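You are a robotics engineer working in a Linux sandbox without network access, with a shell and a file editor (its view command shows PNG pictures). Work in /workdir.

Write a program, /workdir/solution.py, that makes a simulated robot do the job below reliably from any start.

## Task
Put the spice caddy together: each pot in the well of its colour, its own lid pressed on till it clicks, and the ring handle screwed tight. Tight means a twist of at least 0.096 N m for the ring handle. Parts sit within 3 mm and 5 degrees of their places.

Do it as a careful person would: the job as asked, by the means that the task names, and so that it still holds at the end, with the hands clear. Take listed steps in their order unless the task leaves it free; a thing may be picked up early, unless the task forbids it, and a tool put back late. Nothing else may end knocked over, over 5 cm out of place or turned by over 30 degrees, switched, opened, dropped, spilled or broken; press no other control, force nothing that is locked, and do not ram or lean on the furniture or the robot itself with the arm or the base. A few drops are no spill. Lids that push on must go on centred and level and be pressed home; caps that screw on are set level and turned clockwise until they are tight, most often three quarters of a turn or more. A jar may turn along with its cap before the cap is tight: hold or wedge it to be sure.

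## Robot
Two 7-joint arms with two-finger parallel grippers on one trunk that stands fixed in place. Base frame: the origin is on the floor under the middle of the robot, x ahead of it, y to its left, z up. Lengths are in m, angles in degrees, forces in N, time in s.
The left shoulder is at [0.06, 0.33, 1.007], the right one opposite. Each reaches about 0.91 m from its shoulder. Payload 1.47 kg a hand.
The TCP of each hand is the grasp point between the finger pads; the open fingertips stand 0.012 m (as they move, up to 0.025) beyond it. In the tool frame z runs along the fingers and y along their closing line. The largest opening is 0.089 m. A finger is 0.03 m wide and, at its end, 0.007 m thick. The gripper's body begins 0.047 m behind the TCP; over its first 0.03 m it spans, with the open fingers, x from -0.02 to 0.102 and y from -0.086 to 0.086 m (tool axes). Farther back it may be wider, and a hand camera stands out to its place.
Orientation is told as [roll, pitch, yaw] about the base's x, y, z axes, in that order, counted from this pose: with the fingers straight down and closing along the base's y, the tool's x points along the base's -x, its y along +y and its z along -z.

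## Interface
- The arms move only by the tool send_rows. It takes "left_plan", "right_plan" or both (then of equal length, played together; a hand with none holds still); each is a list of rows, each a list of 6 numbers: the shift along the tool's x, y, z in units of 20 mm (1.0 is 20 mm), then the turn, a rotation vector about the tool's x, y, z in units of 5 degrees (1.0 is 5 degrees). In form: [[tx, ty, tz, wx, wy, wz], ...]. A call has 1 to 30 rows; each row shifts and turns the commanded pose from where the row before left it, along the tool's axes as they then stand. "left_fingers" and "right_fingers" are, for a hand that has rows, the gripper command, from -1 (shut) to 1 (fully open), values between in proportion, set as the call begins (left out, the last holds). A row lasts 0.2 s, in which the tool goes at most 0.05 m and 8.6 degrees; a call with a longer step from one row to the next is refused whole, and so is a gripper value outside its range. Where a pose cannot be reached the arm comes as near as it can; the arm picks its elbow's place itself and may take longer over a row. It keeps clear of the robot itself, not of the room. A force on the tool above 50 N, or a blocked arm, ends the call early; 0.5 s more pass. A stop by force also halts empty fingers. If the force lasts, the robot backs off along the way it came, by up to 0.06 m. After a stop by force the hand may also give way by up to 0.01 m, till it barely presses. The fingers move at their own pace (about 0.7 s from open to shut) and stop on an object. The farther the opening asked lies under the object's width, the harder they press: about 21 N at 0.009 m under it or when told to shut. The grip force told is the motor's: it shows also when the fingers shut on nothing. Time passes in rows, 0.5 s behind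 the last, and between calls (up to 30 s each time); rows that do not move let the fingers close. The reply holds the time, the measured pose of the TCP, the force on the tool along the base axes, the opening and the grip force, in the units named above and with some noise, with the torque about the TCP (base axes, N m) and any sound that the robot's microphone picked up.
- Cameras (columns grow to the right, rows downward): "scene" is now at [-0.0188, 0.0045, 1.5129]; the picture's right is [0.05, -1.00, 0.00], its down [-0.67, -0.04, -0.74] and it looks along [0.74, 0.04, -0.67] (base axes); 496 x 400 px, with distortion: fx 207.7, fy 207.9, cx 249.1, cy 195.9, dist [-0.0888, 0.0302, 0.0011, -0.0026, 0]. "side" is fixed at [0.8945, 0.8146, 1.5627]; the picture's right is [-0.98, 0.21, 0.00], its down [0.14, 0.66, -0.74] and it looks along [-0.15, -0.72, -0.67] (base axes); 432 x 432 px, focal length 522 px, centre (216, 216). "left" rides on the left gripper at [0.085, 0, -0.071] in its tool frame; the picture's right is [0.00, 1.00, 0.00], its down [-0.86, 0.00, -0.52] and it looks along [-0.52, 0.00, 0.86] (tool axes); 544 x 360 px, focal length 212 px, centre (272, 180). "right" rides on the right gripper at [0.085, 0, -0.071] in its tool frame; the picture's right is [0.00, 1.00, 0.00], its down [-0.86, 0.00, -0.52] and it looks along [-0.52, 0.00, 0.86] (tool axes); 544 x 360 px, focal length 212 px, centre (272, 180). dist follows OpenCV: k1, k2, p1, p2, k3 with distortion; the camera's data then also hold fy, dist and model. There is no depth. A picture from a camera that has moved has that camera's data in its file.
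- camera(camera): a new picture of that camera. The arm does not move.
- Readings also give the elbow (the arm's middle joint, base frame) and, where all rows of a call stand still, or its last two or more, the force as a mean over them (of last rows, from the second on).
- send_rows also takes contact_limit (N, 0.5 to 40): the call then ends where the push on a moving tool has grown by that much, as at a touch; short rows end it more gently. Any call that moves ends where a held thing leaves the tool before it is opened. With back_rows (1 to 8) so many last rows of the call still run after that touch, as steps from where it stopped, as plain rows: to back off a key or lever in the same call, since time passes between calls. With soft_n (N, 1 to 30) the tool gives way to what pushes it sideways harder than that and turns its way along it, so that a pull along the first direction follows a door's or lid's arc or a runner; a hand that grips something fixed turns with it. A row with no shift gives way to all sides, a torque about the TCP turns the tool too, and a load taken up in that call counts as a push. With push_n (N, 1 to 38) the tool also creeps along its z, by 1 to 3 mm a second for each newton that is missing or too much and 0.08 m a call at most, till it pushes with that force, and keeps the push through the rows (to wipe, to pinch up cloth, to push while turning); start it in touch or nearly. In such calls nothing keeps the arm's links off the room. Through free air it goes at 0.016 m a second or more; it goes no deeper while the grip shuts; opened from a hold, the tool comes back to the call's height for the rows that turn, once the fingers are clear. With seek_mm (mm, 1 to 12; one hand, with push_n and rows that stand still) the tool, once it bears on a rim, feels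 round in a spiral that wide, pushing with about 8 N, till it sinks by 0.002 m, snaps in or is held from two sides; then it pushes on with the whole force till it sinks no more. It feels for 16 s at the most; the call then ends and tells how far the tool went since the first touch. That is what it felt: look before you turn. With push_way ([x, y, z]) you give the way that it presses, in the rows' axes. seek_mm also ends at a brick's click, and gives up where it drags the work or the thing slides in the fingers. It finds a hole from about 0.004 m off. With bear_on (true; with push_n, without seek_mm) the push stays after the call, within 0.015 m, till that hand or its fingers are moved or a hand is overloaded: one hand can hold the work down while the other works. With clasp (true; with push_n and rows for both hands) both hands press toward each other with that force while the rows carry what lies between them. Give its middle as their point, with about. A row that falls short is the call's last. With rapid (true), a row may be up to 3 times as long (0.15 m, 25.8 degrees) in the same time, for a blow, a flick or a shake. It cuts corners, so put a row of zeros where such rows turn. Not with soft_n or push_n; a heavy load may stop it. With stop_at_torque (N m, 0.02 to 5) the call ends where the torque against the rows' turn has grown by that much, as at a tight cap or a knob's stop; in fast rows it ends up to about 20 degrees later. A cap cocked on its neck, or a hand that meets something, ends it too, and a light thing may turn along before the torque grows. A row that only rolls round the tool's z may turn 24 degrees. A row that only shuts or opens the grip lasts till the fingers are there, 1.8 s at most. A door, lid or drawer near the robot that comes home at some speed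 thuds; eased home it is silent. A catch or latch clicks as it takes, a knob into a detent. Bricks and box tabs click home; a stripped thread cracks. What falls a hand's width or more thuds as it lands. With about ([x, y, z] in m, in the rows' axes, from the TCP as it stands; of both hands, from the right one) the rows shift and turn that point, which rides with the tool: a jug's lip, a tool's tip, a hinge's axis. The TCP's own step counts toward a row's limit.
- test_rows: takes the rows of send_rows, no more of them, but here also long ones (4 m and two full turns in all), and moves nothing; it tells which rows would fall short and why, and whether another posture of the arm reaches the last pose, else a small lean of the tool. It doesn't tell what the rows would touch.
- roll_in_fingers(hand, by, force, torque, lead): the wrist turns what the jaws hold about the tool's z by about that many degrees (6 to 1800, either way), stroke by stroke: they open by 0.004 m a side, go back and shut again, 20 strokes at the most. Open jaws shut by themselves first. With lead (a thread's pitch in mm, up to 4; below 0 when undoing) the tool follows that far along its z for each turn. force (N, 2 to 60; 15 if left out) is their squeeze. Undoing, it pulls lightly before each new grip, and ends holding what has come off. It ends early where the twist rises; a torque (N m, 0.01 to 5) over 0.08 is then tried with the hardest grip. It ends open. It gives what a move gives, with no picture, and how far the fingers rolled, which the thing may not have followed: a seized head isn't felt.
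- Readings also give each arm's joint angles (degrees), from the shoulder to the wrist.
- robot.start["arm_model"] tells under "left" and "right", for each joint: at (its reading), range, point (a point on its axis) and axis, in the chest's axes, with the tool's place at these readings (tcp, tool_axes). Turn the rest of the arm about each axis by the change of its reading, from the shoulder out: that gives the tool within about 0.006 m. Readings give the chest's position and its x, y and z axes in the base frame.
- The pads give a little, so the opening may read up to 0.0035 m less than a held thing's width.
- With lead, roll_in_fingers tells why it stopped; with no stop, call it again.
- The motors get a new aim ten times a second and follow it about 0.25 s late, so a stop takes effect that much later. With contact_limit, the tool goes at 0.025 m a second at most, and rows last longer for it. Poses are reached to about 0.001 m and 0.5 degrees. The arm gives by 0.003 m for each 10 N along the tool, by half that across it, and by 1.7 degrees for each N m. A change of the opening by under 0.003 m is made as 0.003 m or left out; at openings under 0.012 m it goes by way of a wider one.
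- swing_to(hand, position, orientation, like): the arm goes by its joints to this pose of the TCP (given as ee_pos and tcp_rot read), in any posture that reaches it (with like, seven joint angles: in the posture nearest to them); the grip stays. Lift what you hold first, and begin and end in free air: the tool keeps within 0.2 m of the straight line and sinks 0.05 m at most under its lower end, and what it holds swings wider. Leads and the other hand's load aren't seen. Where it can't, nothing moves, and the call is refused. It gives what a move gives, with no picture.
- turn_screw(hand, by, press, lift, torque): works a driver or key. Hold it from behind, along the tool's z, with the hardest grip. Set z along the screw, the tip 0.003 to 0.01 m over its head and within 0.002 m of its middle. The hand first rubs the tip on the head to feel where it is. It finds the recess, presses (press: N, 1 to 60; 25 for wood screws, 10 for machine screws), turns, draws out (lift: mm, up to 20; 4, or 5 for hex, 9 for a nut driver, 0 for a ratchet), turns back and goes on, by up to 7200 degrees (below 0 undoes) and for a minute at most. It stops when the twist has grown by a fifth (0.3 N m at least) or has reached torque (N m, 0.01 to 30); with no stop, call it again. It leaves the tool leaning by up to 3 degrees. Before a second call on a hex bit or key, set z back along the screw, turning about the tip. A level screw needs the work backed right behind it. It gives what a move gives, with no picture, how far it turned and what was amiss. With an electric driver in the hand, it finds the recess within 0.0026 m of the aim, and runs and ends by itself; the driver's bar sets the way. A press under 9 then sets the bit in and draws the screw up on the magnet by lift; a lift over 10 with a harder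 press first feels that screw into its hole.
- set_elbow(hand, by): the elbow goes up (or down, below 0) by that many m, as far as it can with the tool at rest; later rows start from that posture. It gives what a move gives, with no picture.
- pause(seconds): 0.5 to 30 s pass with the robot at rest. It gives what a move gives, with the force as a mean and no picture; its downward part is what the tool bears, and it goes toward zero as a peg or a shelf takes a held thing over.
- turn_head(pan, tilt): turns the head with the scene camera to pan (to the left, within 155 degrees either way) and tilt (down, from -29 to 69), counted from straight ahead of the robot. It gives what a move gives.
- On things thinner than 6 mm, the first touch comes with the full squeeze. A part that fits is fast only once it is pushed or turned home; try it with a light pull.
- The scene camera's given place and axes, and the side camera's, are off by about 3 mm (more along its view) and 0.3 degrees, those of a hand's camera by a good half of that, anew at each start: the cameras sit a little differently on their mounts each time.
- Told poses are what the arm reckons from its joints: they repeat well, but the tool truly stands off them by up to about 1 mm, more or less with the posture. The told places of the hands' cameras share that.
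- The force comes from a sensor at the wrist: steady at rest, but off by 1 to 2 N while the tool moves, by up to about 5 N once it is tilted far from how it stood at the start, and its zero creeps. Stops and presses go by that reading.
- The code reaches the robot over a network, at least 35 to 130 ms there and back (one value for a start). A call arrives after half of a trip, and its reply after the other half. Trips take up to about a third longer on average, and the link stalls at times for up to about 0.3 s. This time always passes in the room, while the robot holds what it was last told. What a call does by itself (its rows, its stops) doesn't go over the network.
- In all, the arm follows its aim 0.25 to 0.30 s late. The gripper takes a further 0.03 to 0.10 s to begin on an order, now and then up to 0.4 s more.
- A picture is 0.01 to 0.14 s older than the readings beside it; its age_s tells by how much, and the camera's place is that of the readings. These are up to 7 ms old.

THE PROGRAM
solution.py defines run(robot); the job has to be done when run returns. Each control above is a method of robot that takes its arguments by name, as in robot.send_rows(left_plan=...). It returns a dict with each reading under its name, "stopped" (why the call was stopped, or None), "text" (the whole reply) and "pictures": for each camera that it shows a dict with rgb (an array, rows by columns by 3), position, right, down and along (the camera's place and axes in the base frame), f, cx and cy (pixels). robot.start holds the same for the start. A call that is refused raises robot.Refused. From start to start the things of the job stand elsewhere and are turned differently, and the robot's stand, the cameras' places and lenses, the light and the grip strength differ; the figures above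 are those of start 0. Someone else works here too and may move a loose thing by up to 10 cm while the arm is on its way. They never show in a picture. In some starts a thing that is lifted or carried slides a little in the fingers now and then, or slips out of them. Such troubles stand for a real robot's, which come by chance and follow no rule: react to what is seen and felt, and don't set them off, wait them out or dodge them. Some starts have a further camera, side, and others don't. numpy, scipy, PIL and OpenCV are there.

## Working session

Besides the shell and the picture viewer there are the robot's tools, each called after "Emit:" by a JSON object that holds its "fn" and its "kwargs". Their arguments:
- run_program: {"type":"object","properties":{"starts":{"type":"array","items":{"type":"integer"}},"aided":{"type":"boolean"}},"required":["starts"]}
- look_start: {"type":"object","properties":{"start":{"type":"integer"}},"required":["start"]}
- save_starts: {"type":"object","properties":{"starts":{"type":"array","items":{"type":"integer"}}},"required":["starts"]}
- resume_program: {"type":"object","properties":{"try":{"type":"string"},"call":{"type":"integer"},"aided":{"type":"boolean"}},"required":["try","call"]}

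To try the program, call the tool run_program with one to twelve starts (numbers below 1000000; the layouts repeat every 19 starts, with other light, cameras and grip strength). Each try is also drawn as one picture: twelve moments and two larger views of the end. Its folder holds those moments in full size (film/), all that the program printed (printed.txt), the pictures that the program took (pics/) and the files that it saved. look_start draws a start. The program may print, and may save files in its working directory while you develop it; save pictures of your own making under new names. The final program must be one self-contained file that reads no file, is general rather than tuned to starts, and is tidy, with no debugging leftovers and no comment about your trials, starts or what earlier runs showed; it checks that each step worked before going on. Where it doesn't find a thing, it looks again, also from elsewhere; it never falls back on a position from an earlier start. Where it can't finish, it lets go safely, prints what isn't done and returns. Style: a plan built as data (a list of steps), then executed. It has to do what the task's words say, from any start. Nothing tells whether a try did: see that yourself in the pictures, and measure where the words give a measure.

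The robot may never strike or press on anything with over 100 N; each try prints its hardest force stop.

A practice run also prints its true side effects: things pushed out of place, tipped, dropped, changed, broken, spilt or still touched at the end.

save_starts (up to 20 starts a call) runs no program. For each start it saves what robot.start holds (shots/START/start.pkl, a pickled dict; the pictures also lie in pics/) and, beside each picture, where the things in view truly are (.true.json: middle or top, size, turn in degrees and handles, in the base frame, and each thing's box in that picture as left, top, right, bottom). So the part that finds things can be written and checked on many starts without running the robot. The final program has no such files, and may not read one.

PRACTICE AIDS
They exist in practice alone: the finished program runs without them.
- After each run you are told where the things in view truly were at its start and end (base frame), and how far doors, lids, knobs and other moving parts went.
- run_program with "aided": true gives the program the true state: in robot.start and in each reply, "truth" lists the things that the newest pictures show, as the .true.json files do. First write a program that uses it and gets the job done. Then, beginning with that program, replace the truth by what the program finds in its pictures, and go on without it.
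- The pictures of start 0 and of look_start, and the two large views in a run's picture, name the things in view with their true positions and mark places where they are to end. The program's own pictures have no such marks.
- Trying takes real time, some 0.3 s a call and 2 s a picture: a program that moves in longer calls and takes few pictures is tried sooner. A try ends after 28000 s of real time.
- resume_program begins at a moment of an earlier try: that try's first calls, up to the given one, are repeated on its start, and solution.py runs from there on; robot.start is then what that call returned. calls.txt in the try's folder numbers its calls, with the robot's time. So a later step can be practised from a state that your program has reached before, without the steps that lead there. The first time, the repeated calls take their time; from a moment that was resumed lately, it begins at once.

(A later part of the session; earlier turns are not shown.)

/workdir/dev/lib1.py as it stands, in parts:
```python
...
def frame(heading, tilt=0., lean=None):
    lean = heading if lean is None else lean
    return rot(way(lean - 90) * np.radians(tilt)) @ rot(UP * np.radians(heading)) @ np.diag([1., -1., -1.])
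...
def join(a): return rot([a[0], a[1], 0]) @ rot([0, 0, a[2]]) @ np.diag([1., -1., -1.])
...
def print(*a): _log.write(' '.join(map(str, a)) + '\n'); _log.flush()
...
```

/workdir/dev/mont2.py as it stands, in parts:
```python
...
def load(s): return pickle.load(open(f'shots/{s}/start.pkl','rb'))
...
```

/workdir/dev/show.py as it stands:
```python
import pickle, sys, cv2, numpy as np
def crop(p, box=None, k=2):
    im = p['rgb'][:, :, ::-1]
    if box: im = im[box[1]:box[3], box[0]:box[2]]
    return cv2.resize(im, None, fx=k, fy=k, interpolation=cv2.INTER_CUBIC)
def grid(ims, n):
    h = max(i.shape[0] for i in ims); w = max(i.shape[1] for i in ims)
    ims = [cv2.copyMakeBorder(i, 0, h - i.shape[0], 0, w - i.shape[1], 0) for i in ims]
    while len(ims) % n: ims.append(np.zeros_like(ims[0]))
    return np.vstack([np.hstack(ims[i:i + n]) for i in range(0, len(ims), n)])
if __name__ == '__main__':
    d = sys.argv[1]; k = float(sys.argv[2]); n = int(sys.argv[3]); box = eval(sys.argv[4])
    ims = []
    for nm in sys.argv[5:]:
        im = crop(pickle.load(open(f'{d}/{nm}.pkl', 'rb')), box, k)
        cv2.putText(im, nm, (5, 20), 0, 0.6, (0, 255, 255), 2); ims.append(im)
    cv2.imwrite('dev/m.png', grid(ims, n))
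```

```bash
cd /workdir; dev/lg runs/013_start3/log.txt 150 | sed -E "s/\{'name': //g; s/'(centre|foot_top_z)': //g; s/o=.*g=[0-9.]*//; s/t=[0-9.]*//"
```

```text
 err [ 0.9  1.4 -1.3] [-0.   0.1 -0. ]  F=[0.1, -0.7, -0.6] M=[0.14, 0.02, 0.02]    
 err [ 0.6  1.5 -1.2] [-0.   0.1 -0. ]  F=[0.2, -0.6, -1.0] M=[0.11, 0.03, 0.0]    
up [ 0.0468  1.1077 29.9769] 0 [0.797, 0.9] [0.707, 0.073, 0.849] [0.707, 0.072, 0.758]
 err [-0.1 -0.4  0.1] [ 0.1 -0.  -0.1]  F=[0.1, -0.4, -1.0] M=[0.07, 0.01, 0.01]    
 err [ 0.7 -0.4  8.3] [ 0.1 -0.  -0.1]  F=[0.1, -0.4, 0.4] M=[0.06, 0.02, 0.01]   {'contact_limit': 3} ["stopped in row 5 (left 
touch [4, 0] [ 4.7468 -0.3923  0.2769] 0 [0.767, 0.871] [0.712, 0.071, 0.819] [0.707, 0.072, 0.758]
 err [0.  0.5 4. ] [-0.3 -0.   0.1]  F=[-0.7, 0.5, 5.2] M=[0.21, 0.08, 0.01]    
press [4.7468 0.1077 0.2769] 0 [0.767, 0.871] [0.712, 0.071, 0.819] [0.707, 0.072, 0.758]
 err [-0.8  0.4 -1.3] [-0.4  0.1 -0. ]  F=[-0.1, -0.5, -1.2] M=[0.09, -0.03, 0.03]    
 err [-0.6  0.  -0.2] [-0.4  0.   0. ]  F=[0.5, -0.8, -1.2] M=[0.13, 0.08, 0.0]    
up [ 4.1468 -0.3923  6.0769] 0 [0.773, 0.877] [0.712, 0.071, 0.825] [0.707, 0.072, 0.758]
 err [-0.4  0.4 -0.5] [0.2 0.1 0.4]  F=[0.3, -0.8, -0.8] M=[0.14, 0.05, 0.01]    
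 err [-0.1  0.1  8. ] [0.2 0.1 0.4]  F=[-0.2, -0.3, 0.4] M=[0.06, 0.0, 0.01]   {'contact_limit': 3} ["stopped in row 5 (left han
touch [0, 3] [-0.0532  3.1077 -0.0231] 0 [0.767, 0.871] [0.707, 0.075, 0.819] [0.707, 0.072, 0.758]
 err [0.3 0.  4. ] [-0. -0.  0.]  F=[-1.8, 0.4, 5.0] M=[0.11, 0.17, -0.01]    
press [ 0.2468  3.1077 -0.0231] 0 [0.767, 0.871] [0.707, 0.075, 0.819] [0.707, 0.072, 0.758]
 err [-0.2  0.3  0.2] [ 0.  -0.1  0. ]  F=[0.2, -0.5, -0.9] M=[0.09, 0.02, 0.01]    
 err [-0.5  0.2  0.6] [ 0.  -0.1  0. ]  F=[0.3, -0.5, -1.4] M=[0.08, 0.03, 0.01]    
up [-0.5532  3.3077  6.5769] 0 [0.773, 0.877] [0.707, 0.075, 0.825] [0.707, 0.072, 0.758]
 err [ 0.6 -0.3 -0.8] [ 0.2  0.1 -0.1]  F=[-0.3, -0.5, -1.1] M=[0.1, -0.05, 0.04]    
 err [1.7 0.4 4.2] [ 0.2 -0.1  0. ]  F=[2.8, -0.6, -2.6] M=[0.04, -0.13, 0.03]   {'contact_limit': 3} ["stopped in row 6 (left h
touch [-2.5, 0] [-0.7532  0.4077 -3.8231] 0 [0.763, 0.867] [0.707, 0.072, 0.815] [0.707, 0.072, 0.758]
 err [-0.1  0.   4. ] [ 0. -0. -0.]  F=[4.4, -1.1, 0.5] M=[0.07, -0.02, 0.04]    
press [-0.8532  0.4077 -3.8231] 0 [0.763, 0.867] [0.707, 0.072, 0.815] [0.707, 0.072, 0.758]
 err [-1.9  0.7 -3.8] [-0.   0.3 -0. ]  F=[3.3, -0.5, -7.3] M=[0.03, -0.15, 0.02]    
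 err [-1.7 -0.7  2.5] [-0.4  0.1 -0.2]  F=[0.0, -0.5, -1.2] M=[0.1, -0.01, 0.01]    
up [-2.4532 -0.2923  4.6769] 0 [0.771, 0.875] [0.705, 0.071, 0.823] [0.705, 0.073, 0.758]
 err [ 0.6  0.2 -0.6] [ 0.3  0.  -0.1]  F=[-0.4, -0.3, -1.0] M=[0.06, -0.06, 0.02]    
 err [0.5 0.4 8. ] [ 0.3 -0.1 -0.1]  F=[0.0, -0.5, 0.2] M=[0.11, -0.06, 0.03]   {'contact_limit': 3} ["stopped in row 5 (left ha
touch [0, -2] [ 0.5468 -1.5923 -0.0231] 0 [0.767, 0.871] [0.708, 0.07, 0.819] [0.705, 0.073, 0.758]
 err [0.5 0.  4. ] [ 0.1  0.1 -0. ]  F=[-1.6, 0.3, 5.5] M=[0.17, 0.16, 0.01]    
press [ 1.0468 -1.5923 -0.0231] 0 [0.767, 0.871] [0.708, 0.07, 0.819] [0.705, 0.073, 0.758]
 err [-1.   0.1 -0.6] [ 0.1  0.1 -0. ]  F=[0.1, -0.4, -0.8] M=[0.1, 0.01, 0.0]    
 err [-0.3 -0.1 -0.2] [ 0.1  0.1 -0. ]  F=[0.3, -0.7, -0.6] M=[0.14, 0.06, -0.01]    
up [ 0.2468 -1.6923  5.7769] 0 [0.773, 0.876] [0.707, 0.07, 0.824] [0.705, 0.073, 0.758]
 err [-0.8  0.5  0.5] [-0.2  0.  -0.1]  F=[0.1, -0.7, -1.3] M=[0.11, 0.02, 0.01]    
 err [-0.3  0.4  8.2] [-0.2  0.  -0.2]  F=[0.0, -0.4, 0.4] M=[0.1, 0.04, 0.0]   {'contact_limit': 3} ["stopped in row 5 (left ha
touch [1.5, 0] [1.2468 0.4077 0.1769] 0 [0.767, 0.871] [0.709, 0.072, 0.819] [0.705, 0.073, 0.758]
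 err [0.3 0.  4. ] [ 0.  -0.   0.1]  F=[-1.5, 0.2, 4.9] M=[0.15, 0.18, 0.0]    
press [1.5468 0.4077 0.1769] 0 [0.767, 0.871] [0.709, 0.072, 0.819] [0.705, 0.073, 0.758]
 err [ 0.1  0.1 -0.8] [ 0.  -0.   0.1]  F=[0.1, -0.4, -0.8] M=[0.09, 0.01, 0.02]    
 err [ 0.2  0.  -0.1] [ 0. -0. -0.]  F=[0.0, -0.6, -0.8] M=[0.12, 0.01, 0.0]    
up [1.4468 0.4077 6.0769] 0 [0.773, 0.877] [0.709, 0.072, 0.825] [0.705, 0.073, 0.758]
 err [ 0.4  0.2 -0.3] [-0.2  0.   0.3]  F=[0.0, -0.3, -1.5] M=[0.05, -0.01, 0.01]    
 err [0.2 0.1 8. ] [-0.2  0.   0.3]  F=[-0.2, -0.4, 0.4] M=[0.1, -0.02, 0.02]   {'contact_limit': 3} ["stopped in row 5 (left ha
touch [0, 1] [ 0.2468  1.1077 -0.0231] 0 [0.767, 0.871] [0.708, 0.072, 0.819] [0.705, 0.073, 0.758]
 err [ 0.3 -0.1  4. ] [0.1 0.  0. ]  F=[-1.7, 0.2, 5.2] M=[0.16, 0.15, 0.0]    
press [ 0.5468  1.0077 -0.0231] 0 [0.767, 0.871] [0.708, 0.072, 0.819] [0.705, 0.073, 0.758]
 err [-0.9 -0.2 -0.1] [-0. -0. -0.]  F=[0.1, -0.6, -0.8] M=[0.13, 0.01, 0.02]    
 err [ 0.  -0.2 -0.1] [-0. -0. -0.]  F=[-0.2, -0.2, -0.6] M=[0.08, -0.01, 0.01]    
up [0.2468 0.9077 5.8769] 0 [0.773, 0.876] [0.707, 0.072, 0.824] [0.705, 0.073, 0.758]
 err [ 0.2 -0.2  0.2] [ 0.3  0.  -0.1]  F=[-0.3, -0.5, -1.0] M=[0.1, -0.04, 0.03]    
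 err [-0.1 -0.3  8.2] [ 0.3  0.  -0.1]  F=[-0.5, -0.7, 0.7] M=[0.13, -0.03, 0.04]   {'contact_limit': 3} ["stopped in row 5 (lef
touch [0, 0] [-0.0532 -0.2923  0.1769] 0 [0.767, 0.871] [0.707, 0.072, 0.819] [0.705, 0.073, 0.758]
 err [ 0.3 -0.1  4. ] [ 0.1  0.1 -0. ]  F=[-1.7, 0.0, 5.7] M=[0.2, 0.19, 0.02]    
press [ 0.2468 -0.3923  0.1769] 0 [0.767, 0.871] [0.707, 0.071, 0.819] [0.705, 0.073, 0.758]
 err [-0.5  0.2 -0.3] [-0.  0.  0.]  F=[-0.1, -0.6, -1.4] M=[0.09, 0.01, 0.01]    
 err [-0.5  0.3 -0.5] [-0.  0.  0.]  F=[-0.1, -0.6, -1.2] M=[0.08, -0.02, 0.01]    
up [-0.5532  0.0077  5.6769] 0 [0.773, 0.876] [0.707, 0.072, 0.824] [0.705, 0.073, 0.758]
 err [-0.5  0.3 -0.6] [-0.  0.  0.]  F=[0.0, -0.6, -1.0] M=[0.09, 0.01, 0.01]    
```

```bash
cd /workdir; python3 dev/show.py runs/005_start3 1.5 4 "(130,60,414,360)" pre_pot_white held_pot_white over_pot_white near_pot_white pre_lid_white held_lid_white over_lid_white near_lid_white done_pot_white over_pot_red over_lid_red done_lid_red
```

```text
(no output)
```

View /workdir/dev/m.png

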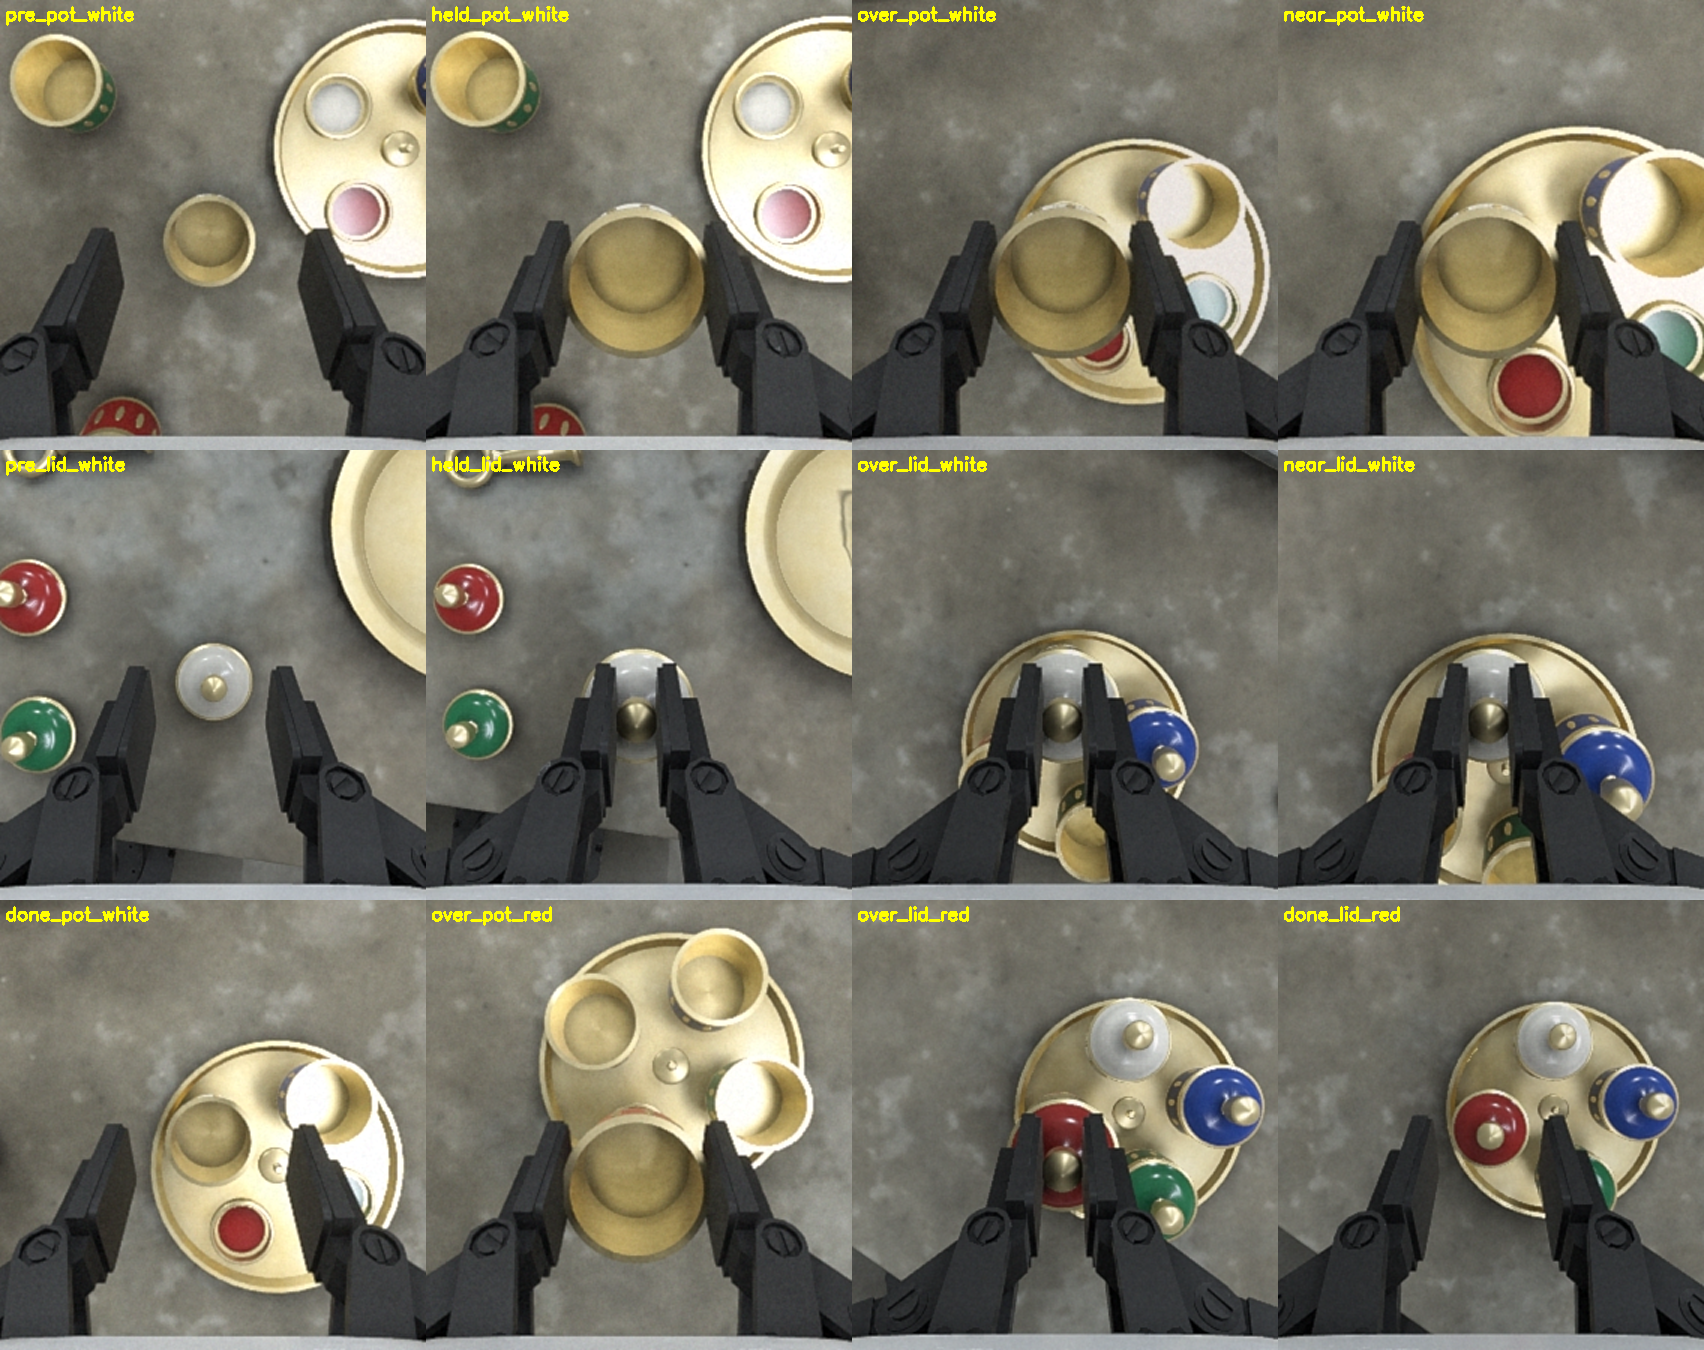

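```bash
cd /workdir; df -h . | tail -1; grep -h -o '"stopped in[^]]*' runs/013_start3/log.txt | head -2; grep -h -o "'stopped in[^]]*" runs/011_start3/log.txt | head -1;  grep -h -o "'right hand out[^]]*" runs/008_start3/log.txt | head -1; grep -h "snap" runs/00[567]_start3/log.txt | cut -c1-500 | head -5; grep -h seek runs/00[567]_start3/log.txt | cut -c1-800 | head; ls runs/013_start3/pics | head -5; cat runs/013_start3/pics/$(ls runs/013_start3/pics | grep json | tail -1)
```

```text
/dev/vda        252G  1.8G   80G   3% /
"stopped in row 5 (left hand): the force on the tool changed by as much as was asked; the commanded pose now lies on the row's line, as far along as the tool got"
"stopped in row 5 (left hand): the force on the tool changed by as much as was asked; the commanded pose now lies on the row's line, as far along as the tool got"
'stopped in row 15 (left hand): the torque grew by the amount asked; the commanded pose is now the measured one'
'right hand out of reach, approached as far as the arm can: row 12 (row 12: the arm is stretched; short by 0.002 m and 8.0 degrees)'
go right [0.7402 0.0345 0.8394] err [-0.6  1.  -1.9] [0.  0.1 0.2] t=95.4 F=[0.2, -0.2, -0.2] M=[0.03, 0.01, 0.01] o=0.04 g=0.0 j=[24, 50, 5, 76, -8, 22, 4] {'right_fingers': -0.10112359550561789} ['heard: snap']
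go right [0.7403 0.1053 0.8394] err [ 0.2 -0.2 -2.5] [ 0.1 -0.  -0.1] t=121.9 F=[0.4, -0.6, -0.1] M=[0.08, 0.04, 0.05] o=0.0396 g=0.1 j=[29, 60, 7, 60, -10, 30, 5] {'right_fingers': -0.10112359550561789} ['heard: snap']
go right [0.6693 0.0354 0.8394] err [ 0.7  0.  -2.1] [ 0.2 -0.1  0.2] t=147.7 F=[0.5, -0.5, 0.0] M=[0.06, 0.07, 0.04] o=0.04 g=0.0 j=[24, 39, 7, 97, -12, 13, 9] {'right_fingers': -0.10112359550561789} ['heard: snap']
go right [0.6684 0.1062 0.8394] err [ 0.6 -0.1 -0.7] [ 0.2 -0.1 -0. ] t=172.6 F=[0.7, -0.3, 0.0] M=[0.04, 0.09, 0.04] o=0.04 g=0.1 j=[29, 46, 8, 85, -14, 19, 9] {'right_fingers': -0.10112359550561789} ['heard: snap']
go right [0.7372 0.0329 0.8508] err [ 0.4  0.4 -0.6] [ 0.2 -0.1 -0. ] t=103.4 F=[-5.1, -2.2, 16.3] M=[0.01, 0.08, -0.02] o=0.0 g=22.3 j=[24, 48, 5, 78, -8, 21, 5] {'push_n': 16, 'push_way': [-0.5150380749100542, 3.1092471025878524e-17, 0.8571673007021122]} ['heard: snap']
go right [0.6699 0.1069 0.8369] err [-0.9  0.4 -1.2] [ 0.2 -0.8  1. ] t=175.4 F=[1.4, -3.9, 8.6] M=[-0.11, 0.11, 0.04] o=0.0161 g=27.9 j=[30, 46, 7, 85, -12, 18, 7] {'push_n': 14, 'push_way': [-0.5150380749100542, -9.240204362648697e-19, 0.8571673007021122], 'seek_mm': 4} ['the right tool went since the first touch: [-0.0014, 0.0003, -0.001]']
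245_scene.json
245_scene.png
248_left.json
248_left.png
251_left.json
{"position": [0.7257, 0.0267, 0.9702], "right": [-0.9194, -0.3934, -0.0014], "down": [-0.3858, 0.9012, 0.1974], "along": [-0.0764, 0.182, -0.9803], "f": 212.1, "cx": 272.0, "cy": 180.0, "age_s": 0.026}
```

```bash
mkdir -p /workdir/src; cd /workdir; cat > src/a_base.py <<'E'
"""Puts the spice caddy together: pots into their wells, lids pressed on, ring handle screwed tight.

Lengths are in metres, angles in degrees, forces in newtons. Everything is found with the hand cameras.
"""
from itertools import product
from typing import NamedTuple

import cv2
import numpy as np
from scipy.optimize import least_squares, minimize
from scipy.spatial.transform import Rotation

UP = np.array([0.0, 0.0, 1.0])
TABLE = 0.75
COLOURS = ("blue", "white", "red", "green")     # anticlockwise round the plate, the first on its x axis
WELL_CIRCLE = 0.05                              # from the plate's middle to a well's
WELL_FLOOR = 0.004                              # over the table
LID_SEAT = 0.0345                               # a closed lid's underside over its pot's
THREAD_START = 0.013                            # the flange over the table where the thread takes
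PITCH = 0.001
RING_MIDDLE = 0.085                             # over the flange
LYING_SLOPE = 4.6                               # of the handle's axis when it lies on the table

# Outlines as (radius, height) from the underside up. The handle's ring is not part of its outline.
OUTLINE = {kind: np.array(points) / 1000 for kind, points in {
    "plate": [(84, 0), (84, 10)],
    "pot": [(18, 0), (18, 6), (25, 9.5), (25, 37), (25.5, 37), (25.5, 40)],
    "lid": [(22, 0), (22, 5.5), (26, 5.5), (26, 7.5), (23.7, 7.5), (20, 13), (15, 16.3), (4.5, 18.5),
            (4.5, 24), (8, 25), (8, 33), (0, 38)],
    "handle": [(11.5, 0), (11.5, 3.5), (7.3, 10), (6.7, 21), (8, 30), (4.7, 60), (6.5, 64.5), (4, 68)],
}.items()}
RING_RADIUS, RING_TUBE = 0.01575, 0.0036


class Setback(Exception):
    """A step went wrong in a way that another attempt may put right."""


# ---------------------------------------------------------------- geometry

def way(angle):
    return np.array([np.cos(np.radians(angle)), np.sin(np.radians(angle)), 0.0])


def bearing(vector):
    return float(np.degrees(np.arctan2(vector[1], vector[0])))


def wrap(angle):
    return (angle + 180) % 360 - 180


def turn(axis, angle):
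    return Rotation.from_rotvec(np.asarray(axis, float) * angle, degrees=True).as_matrix()


def at_height(point, z):
    return np.array([point[0], point[1], z])


def apart(a, b):
    """Level distance."""
    return np.linalg.norm((np.asarray(a) - b)[..., :2], axis=-1)


class Pose(NamedTuple):
    p: np.ndarray
    R: np.ndarray

    def __matmul__(self, other):
        return Pose(self.place(other.p), self.R @ other.R)

    def inverse(self):
        return Pose(-self.p @ self.R, self.R.T)

    def place(self, points):
        return self.p + np.asarray(points) @ self.R.T

    def shifted(self, by):
        return Pose(self.p + by, self.R)

    def raised(self, by):
        return self.shifted(UP * by)

    def turned(self, R, about):
        return Pose(about + R @ (self.p - about), R @ self.R)


def upright(base, yaw=0.0):
    return Pose(np.asarray(base, float), turn(UP, yaw))


def lying(base, direction, slope):
    """A thing's z axis points toward `direction` and dips by `slope`; its x axis is level."""
    return Pose(np.asarray(base, float), turn(UP, direction + 90) @ turn([1, 0, 0], 90 + slope))


def tool_axes(heading, tilt):
    """Fingers down and leaning by `tilt` toward `heading`, which is also the camera's side."""
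    return turn(UP, heading) @ turn([0, -1, 0], tilt) @ np.diag([1.0, -1.0, -1.0])


class Thing(NamedTuple):
    """A part. Its pose has the origin in the middle of its underside and z along its axis."""
    kind: str
    colour: str
    pose: Pose

    @property
    def name(self):
        return f"{self.colour} {self.kind}".strip()

    @property
    def stands(self):
        return self.pose.R[2, 2] > 0.9

    @property
    def middle(self):
        return self.pose.place(UP * (0.052 if self.kind == "handle" else OUTLINE[self.kind][-1, 1] / 2))

    def at(self, pose):
        return self._replace(pose=pose)

    def bulk(self):
        """Upright cylinders (x, y, radius, top) that together hold the thing."""
        discs = {"plate": [(0.084, 0.010), (0.012, 0.017)], "pot": [(0.0255, 0.005), (0.0255, 0.040)],
                 "lid": [(0.026, 0.013), (0.008, 0.038)],
                 "handle": [(0.0115, 0.005), (0.01, 0.03), (0.01, 0.055), (0.02, 0.085), (0.012, 0.104)]}
        radii, heights = np.array(discs[self.kind]).T
        centres = self.pose.place(np.outer(heights, UP))
        return np.c_[centres[:, :2], radii, centres[:, 2] + radii * np.hypot(*self.pose.R[:2, 2])]


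def well_of(plate, colour):
    return plate.pose.place(WELL_CIRCLE * way(90 * COLOURS.index(colour)) + UP * WELL_FLOOR)


def fingertip(opening):
    """How far the fingertips stand beyond the TCP."""
    return np.sqrt(0.055 ** 2 - (opening / 2 - 0.008) ** 2) - 0.0297


E
cat > src/c_arm.py <<'E'
# ---------------------------------------------------------------- the arms

WIDE = 0.089
CAMERA = np.array([0.085, 0.0, -0.0706])        # in the tool frame
WRIST_BACK, WRIST_ASIDE, ARM_LENGTH = 0.2468, 0.0757, 0.649
TOLD_AXES = np.diag([-1.0, 1.0, -1.0])
STILL = [0.0] * 6


def hand_points(opening):
    """Outer points of the fingers, the gripper's body and the wrist, in the tool frame."""
    half, tip = opening / 2, fingertip(opening)
    fingers = [(x, side * (half + out), tip - back) for x, side in product((-0.015, 0, 0.015), (-1, 1))
               for out, back in ((0, 0), (0.008, 0), (0.012, 0.015), (0.017, 0.03), (0.026, 0.045))]
    body = product((-0.02, 0.02, 0.06, 0.102), np.linspace(-0.086, 0.086, 7), (-0.047, -0.077))
    wrist = product((-0.05, 0.05), (-0.05, 0, 0.05), (-0.11, -0.15, -0.19))
    elbowward = product((-0.13, 0.05), (-0.06, 0, 0.06), (-0.22, -0.27))
    return np.array([*fingers, *body, *wrist, *elbowward])


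def clearance(points, bulks):
    """The least distance of points from a set of upright cylinders."""
    if not len(bulks):
        return np.inf
    aside = apart(points[:, None, :2], bulks[:, :2]) - bulks[:, 2]
    return np.maximum(aside, points[:, 2:] - bulks[:, 3]).min()


class Arm:
    """One arm. `aim` follows the commanded pose that the rows act on; `pose` is the measured one."""

    def __init__(self, robot, side, readings):
        self.robot, self.side, self.readings = robot, side, readings
        self.sign = 1 if side == "left" else -1
        self.shoulder = np.array([0.06, 0.33 * self.sign, 1.007])
        self.parking = Pose(np.array([0.47, 0.44 * self.sign, 1.07]), tool_axes(0, 31))
        self.aim = self.pose
        self.load = None                        # the thing held, with its pose in the tool frame
        self.sounds = ""
        self.camera_shift = None

    def reading(self, name):
        return np.array(self.readings[f"{self.side}_{name}"], float)

    @property
    def pose(self):
        rotation = Rotation.from_euler("xyz", self.reading("tcp_rot"), degrees=True)
        return Pose(self.reading("ee_pos"), rotation.as_matrix() @ TOLD_AXES)

    @property
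    def opening(self):
        return float(self.reading("opening"))

    def radial(self, point):
        return bearing(point - self.shoulder)

    def slack(self, pose):
        """How much farther the arm could stretch at this pose."""
        wrist = pose.place([0, 0, -WRIST_BACK]) - self.shoulder
        along = wrist @ pose.R[:, 2]
        return ARM_LENGTH - np.hypot(along, np.sqrt(wrist @ wrist - along ** 2) - WRIST_ASIDE)

    def lean_and_heading(self, pose):
        """The tool's lean as a level rotation vector, and its heading within half a turn of radial."""
        axis = np.cross(pose.R[:, 2], UP) * -1.0
        sine = np.linalg.norm(axis)
        lean = -axis / max(sine, 1e-9) * np.degrees(np.arctan2(sine, -pose.R[2, 2]))
        radial = self.radial(pose.p)
        return np.r_[lean[:2], radial + wrap(bearing(turn(lean, -1) @ pose.R[:, 0]) - radial)]

    def between(self, start, end, step=0.045, angle=8.0):
        """Evenly spaced poses after `start`, up to `end`."""
        a, b = self.lean_and_heading(start), self.lean_and_heading(end)
        count = int(np.ceil(max(np.linalg.norm(end.p - start.p) / step, np.linalg.norm(b - a) / angle, 1e-3)))
        poses = []
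        for share in np.arange(1, count + 1) / count:
            x, y, heading = a + (b - a) * share
            poses.append(Pose(start.p + (end.p - start.p) * share, turn([x, y, 0], 1) @ tool_axes(heading, 0)))
        return poses

    def call(self, control, **arguments):
        reply = getattr(self.robot, control)(**arguments)
        self.readings.update(reply)
        self.sounds += " ".join(line for line in reply["text"].splitlines() if line.startswith("heard"))
        return reply

    def send(self, rows, opening=None, **options):
        if opening is not None:
            options[f"{self.side}_fingers"] = float(np.clip(2 * opening / WIDE - 1, -1, 1))
        return self.call("send_rows", **{f"{self.side}_plan": rows}, **options)

    def move(self, stops, step=0.045, still=0, **options):
        """Goes through the stops. Returns False where a limit given in the options ended the move."""
        poses = [self.aim]
        for stop in stops:
            poses += self.between(poses[-1], stop, step)
        steps = [a.inverse() @ b for a, b in zip(poses, poses[1:])]
        rows = [np.r_[s.p / 0.02, Rotation.from_matrix(s.R).as_rotvec(degrees=True) / 5].tolist() for s in steps]
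        rows += [STILL] * still
        for first in range(0, len(rows), 30):
            reply = self.send(rows[first:first + 30], **options)
            if reply["stopped"] or "out of reach" in reply["text"]:
                self.aim = self.pose
                why = reply["stopped"] or "out of reach"
                if "as much as was asked" in why or "the amount asked" in why:
                    return False
                raise Setback(f"the {self.side} arm stopped: {why}")
        self.aim = poses[-1]
        return True

    def glide(self, stops, **options):
        """A move that ends in free air, where the measured pose tells what the commanded one is."""
        self.move(stops, still=1, **options)
        error = self.pose.p - self.aim.p
        if np.linalg.norm(error) > 0.002:
            self.aim = self.pose
        else:
            self.aim = self.aim.shifted(0.3 * error)

    def lower(self, pose, limit, step=0.005, **options):
        """Goes straight down to the pose. Returns False where it met more than `limit` on the way."""
        if self.move([pose], step, contact_limit=limit, **options):
            return True
        self.aim = Pose(at_height(pose.p, self.pose.p[2]), pose.R)
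        return False

    def fingers(self, opening):
        self.send([STILL], opening)

    def rest(self):
        self.send([STILL] * 3)

    def unfold(self):
        """Takes the posture that leaves the last joint most play either way."""
        self.glide([self.aim.raised(max(0.0, 1.08 - self.aim.p[2]))], opening=WIDE)
        angles = Rotation.from_matrix(self.parking.R @ TOLD_AXES).as_euler("xyz", degrees=True)
        self.call("swing_to", hand=self.side, position=self.parking.p.tolist(), orientation=angles.tolist(),
                  like=[-10.0, -25.0, 0.0, 135.0, 0.0, 40.0, 0.0])
        self.aim = self.parking

    def look(self):
        return View(self.robot.camera(camera=self.side)["pictures"][self.side], self.opening, self.camera_shift)


E
python3 - <<'E'
import pickle
for n in ('l_start','r_start'):
    p=pickle.load(open(f'/workdir/runs/005_start3/{n}.pkl','rb')); print(p['read']['left_joint angles'],p['read']['right_joint angles'])
p=pickle.load(open(f'/workdir/runs/005_start3/over_pot_red.pkl','rb')); print(p['read']['left_joint angles'],p['read']['left_ee_pos']); print(p['read']['text']); print(repr(p['read']['stopped']))
E
```

```text
[-0.3, -29.1, -4.0, 142.6, 0.4, 35.4, -4.7] [-1.2, -28.9, -3.2, 142.4, 1.5, 35.6, -5.5]
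[-0.3, -29.1, -4.0, 142.6, 0.4, 35.4, -4.7] [-1.2, -28.9, -3.2, 142.4, 1.5, 35.6, -5.5]
[15.5, 27.0, 4.0, 113.4, -8.4, 8.9, 6.6] [0.6702, 0.1083, 0.8571]
taken
None
```

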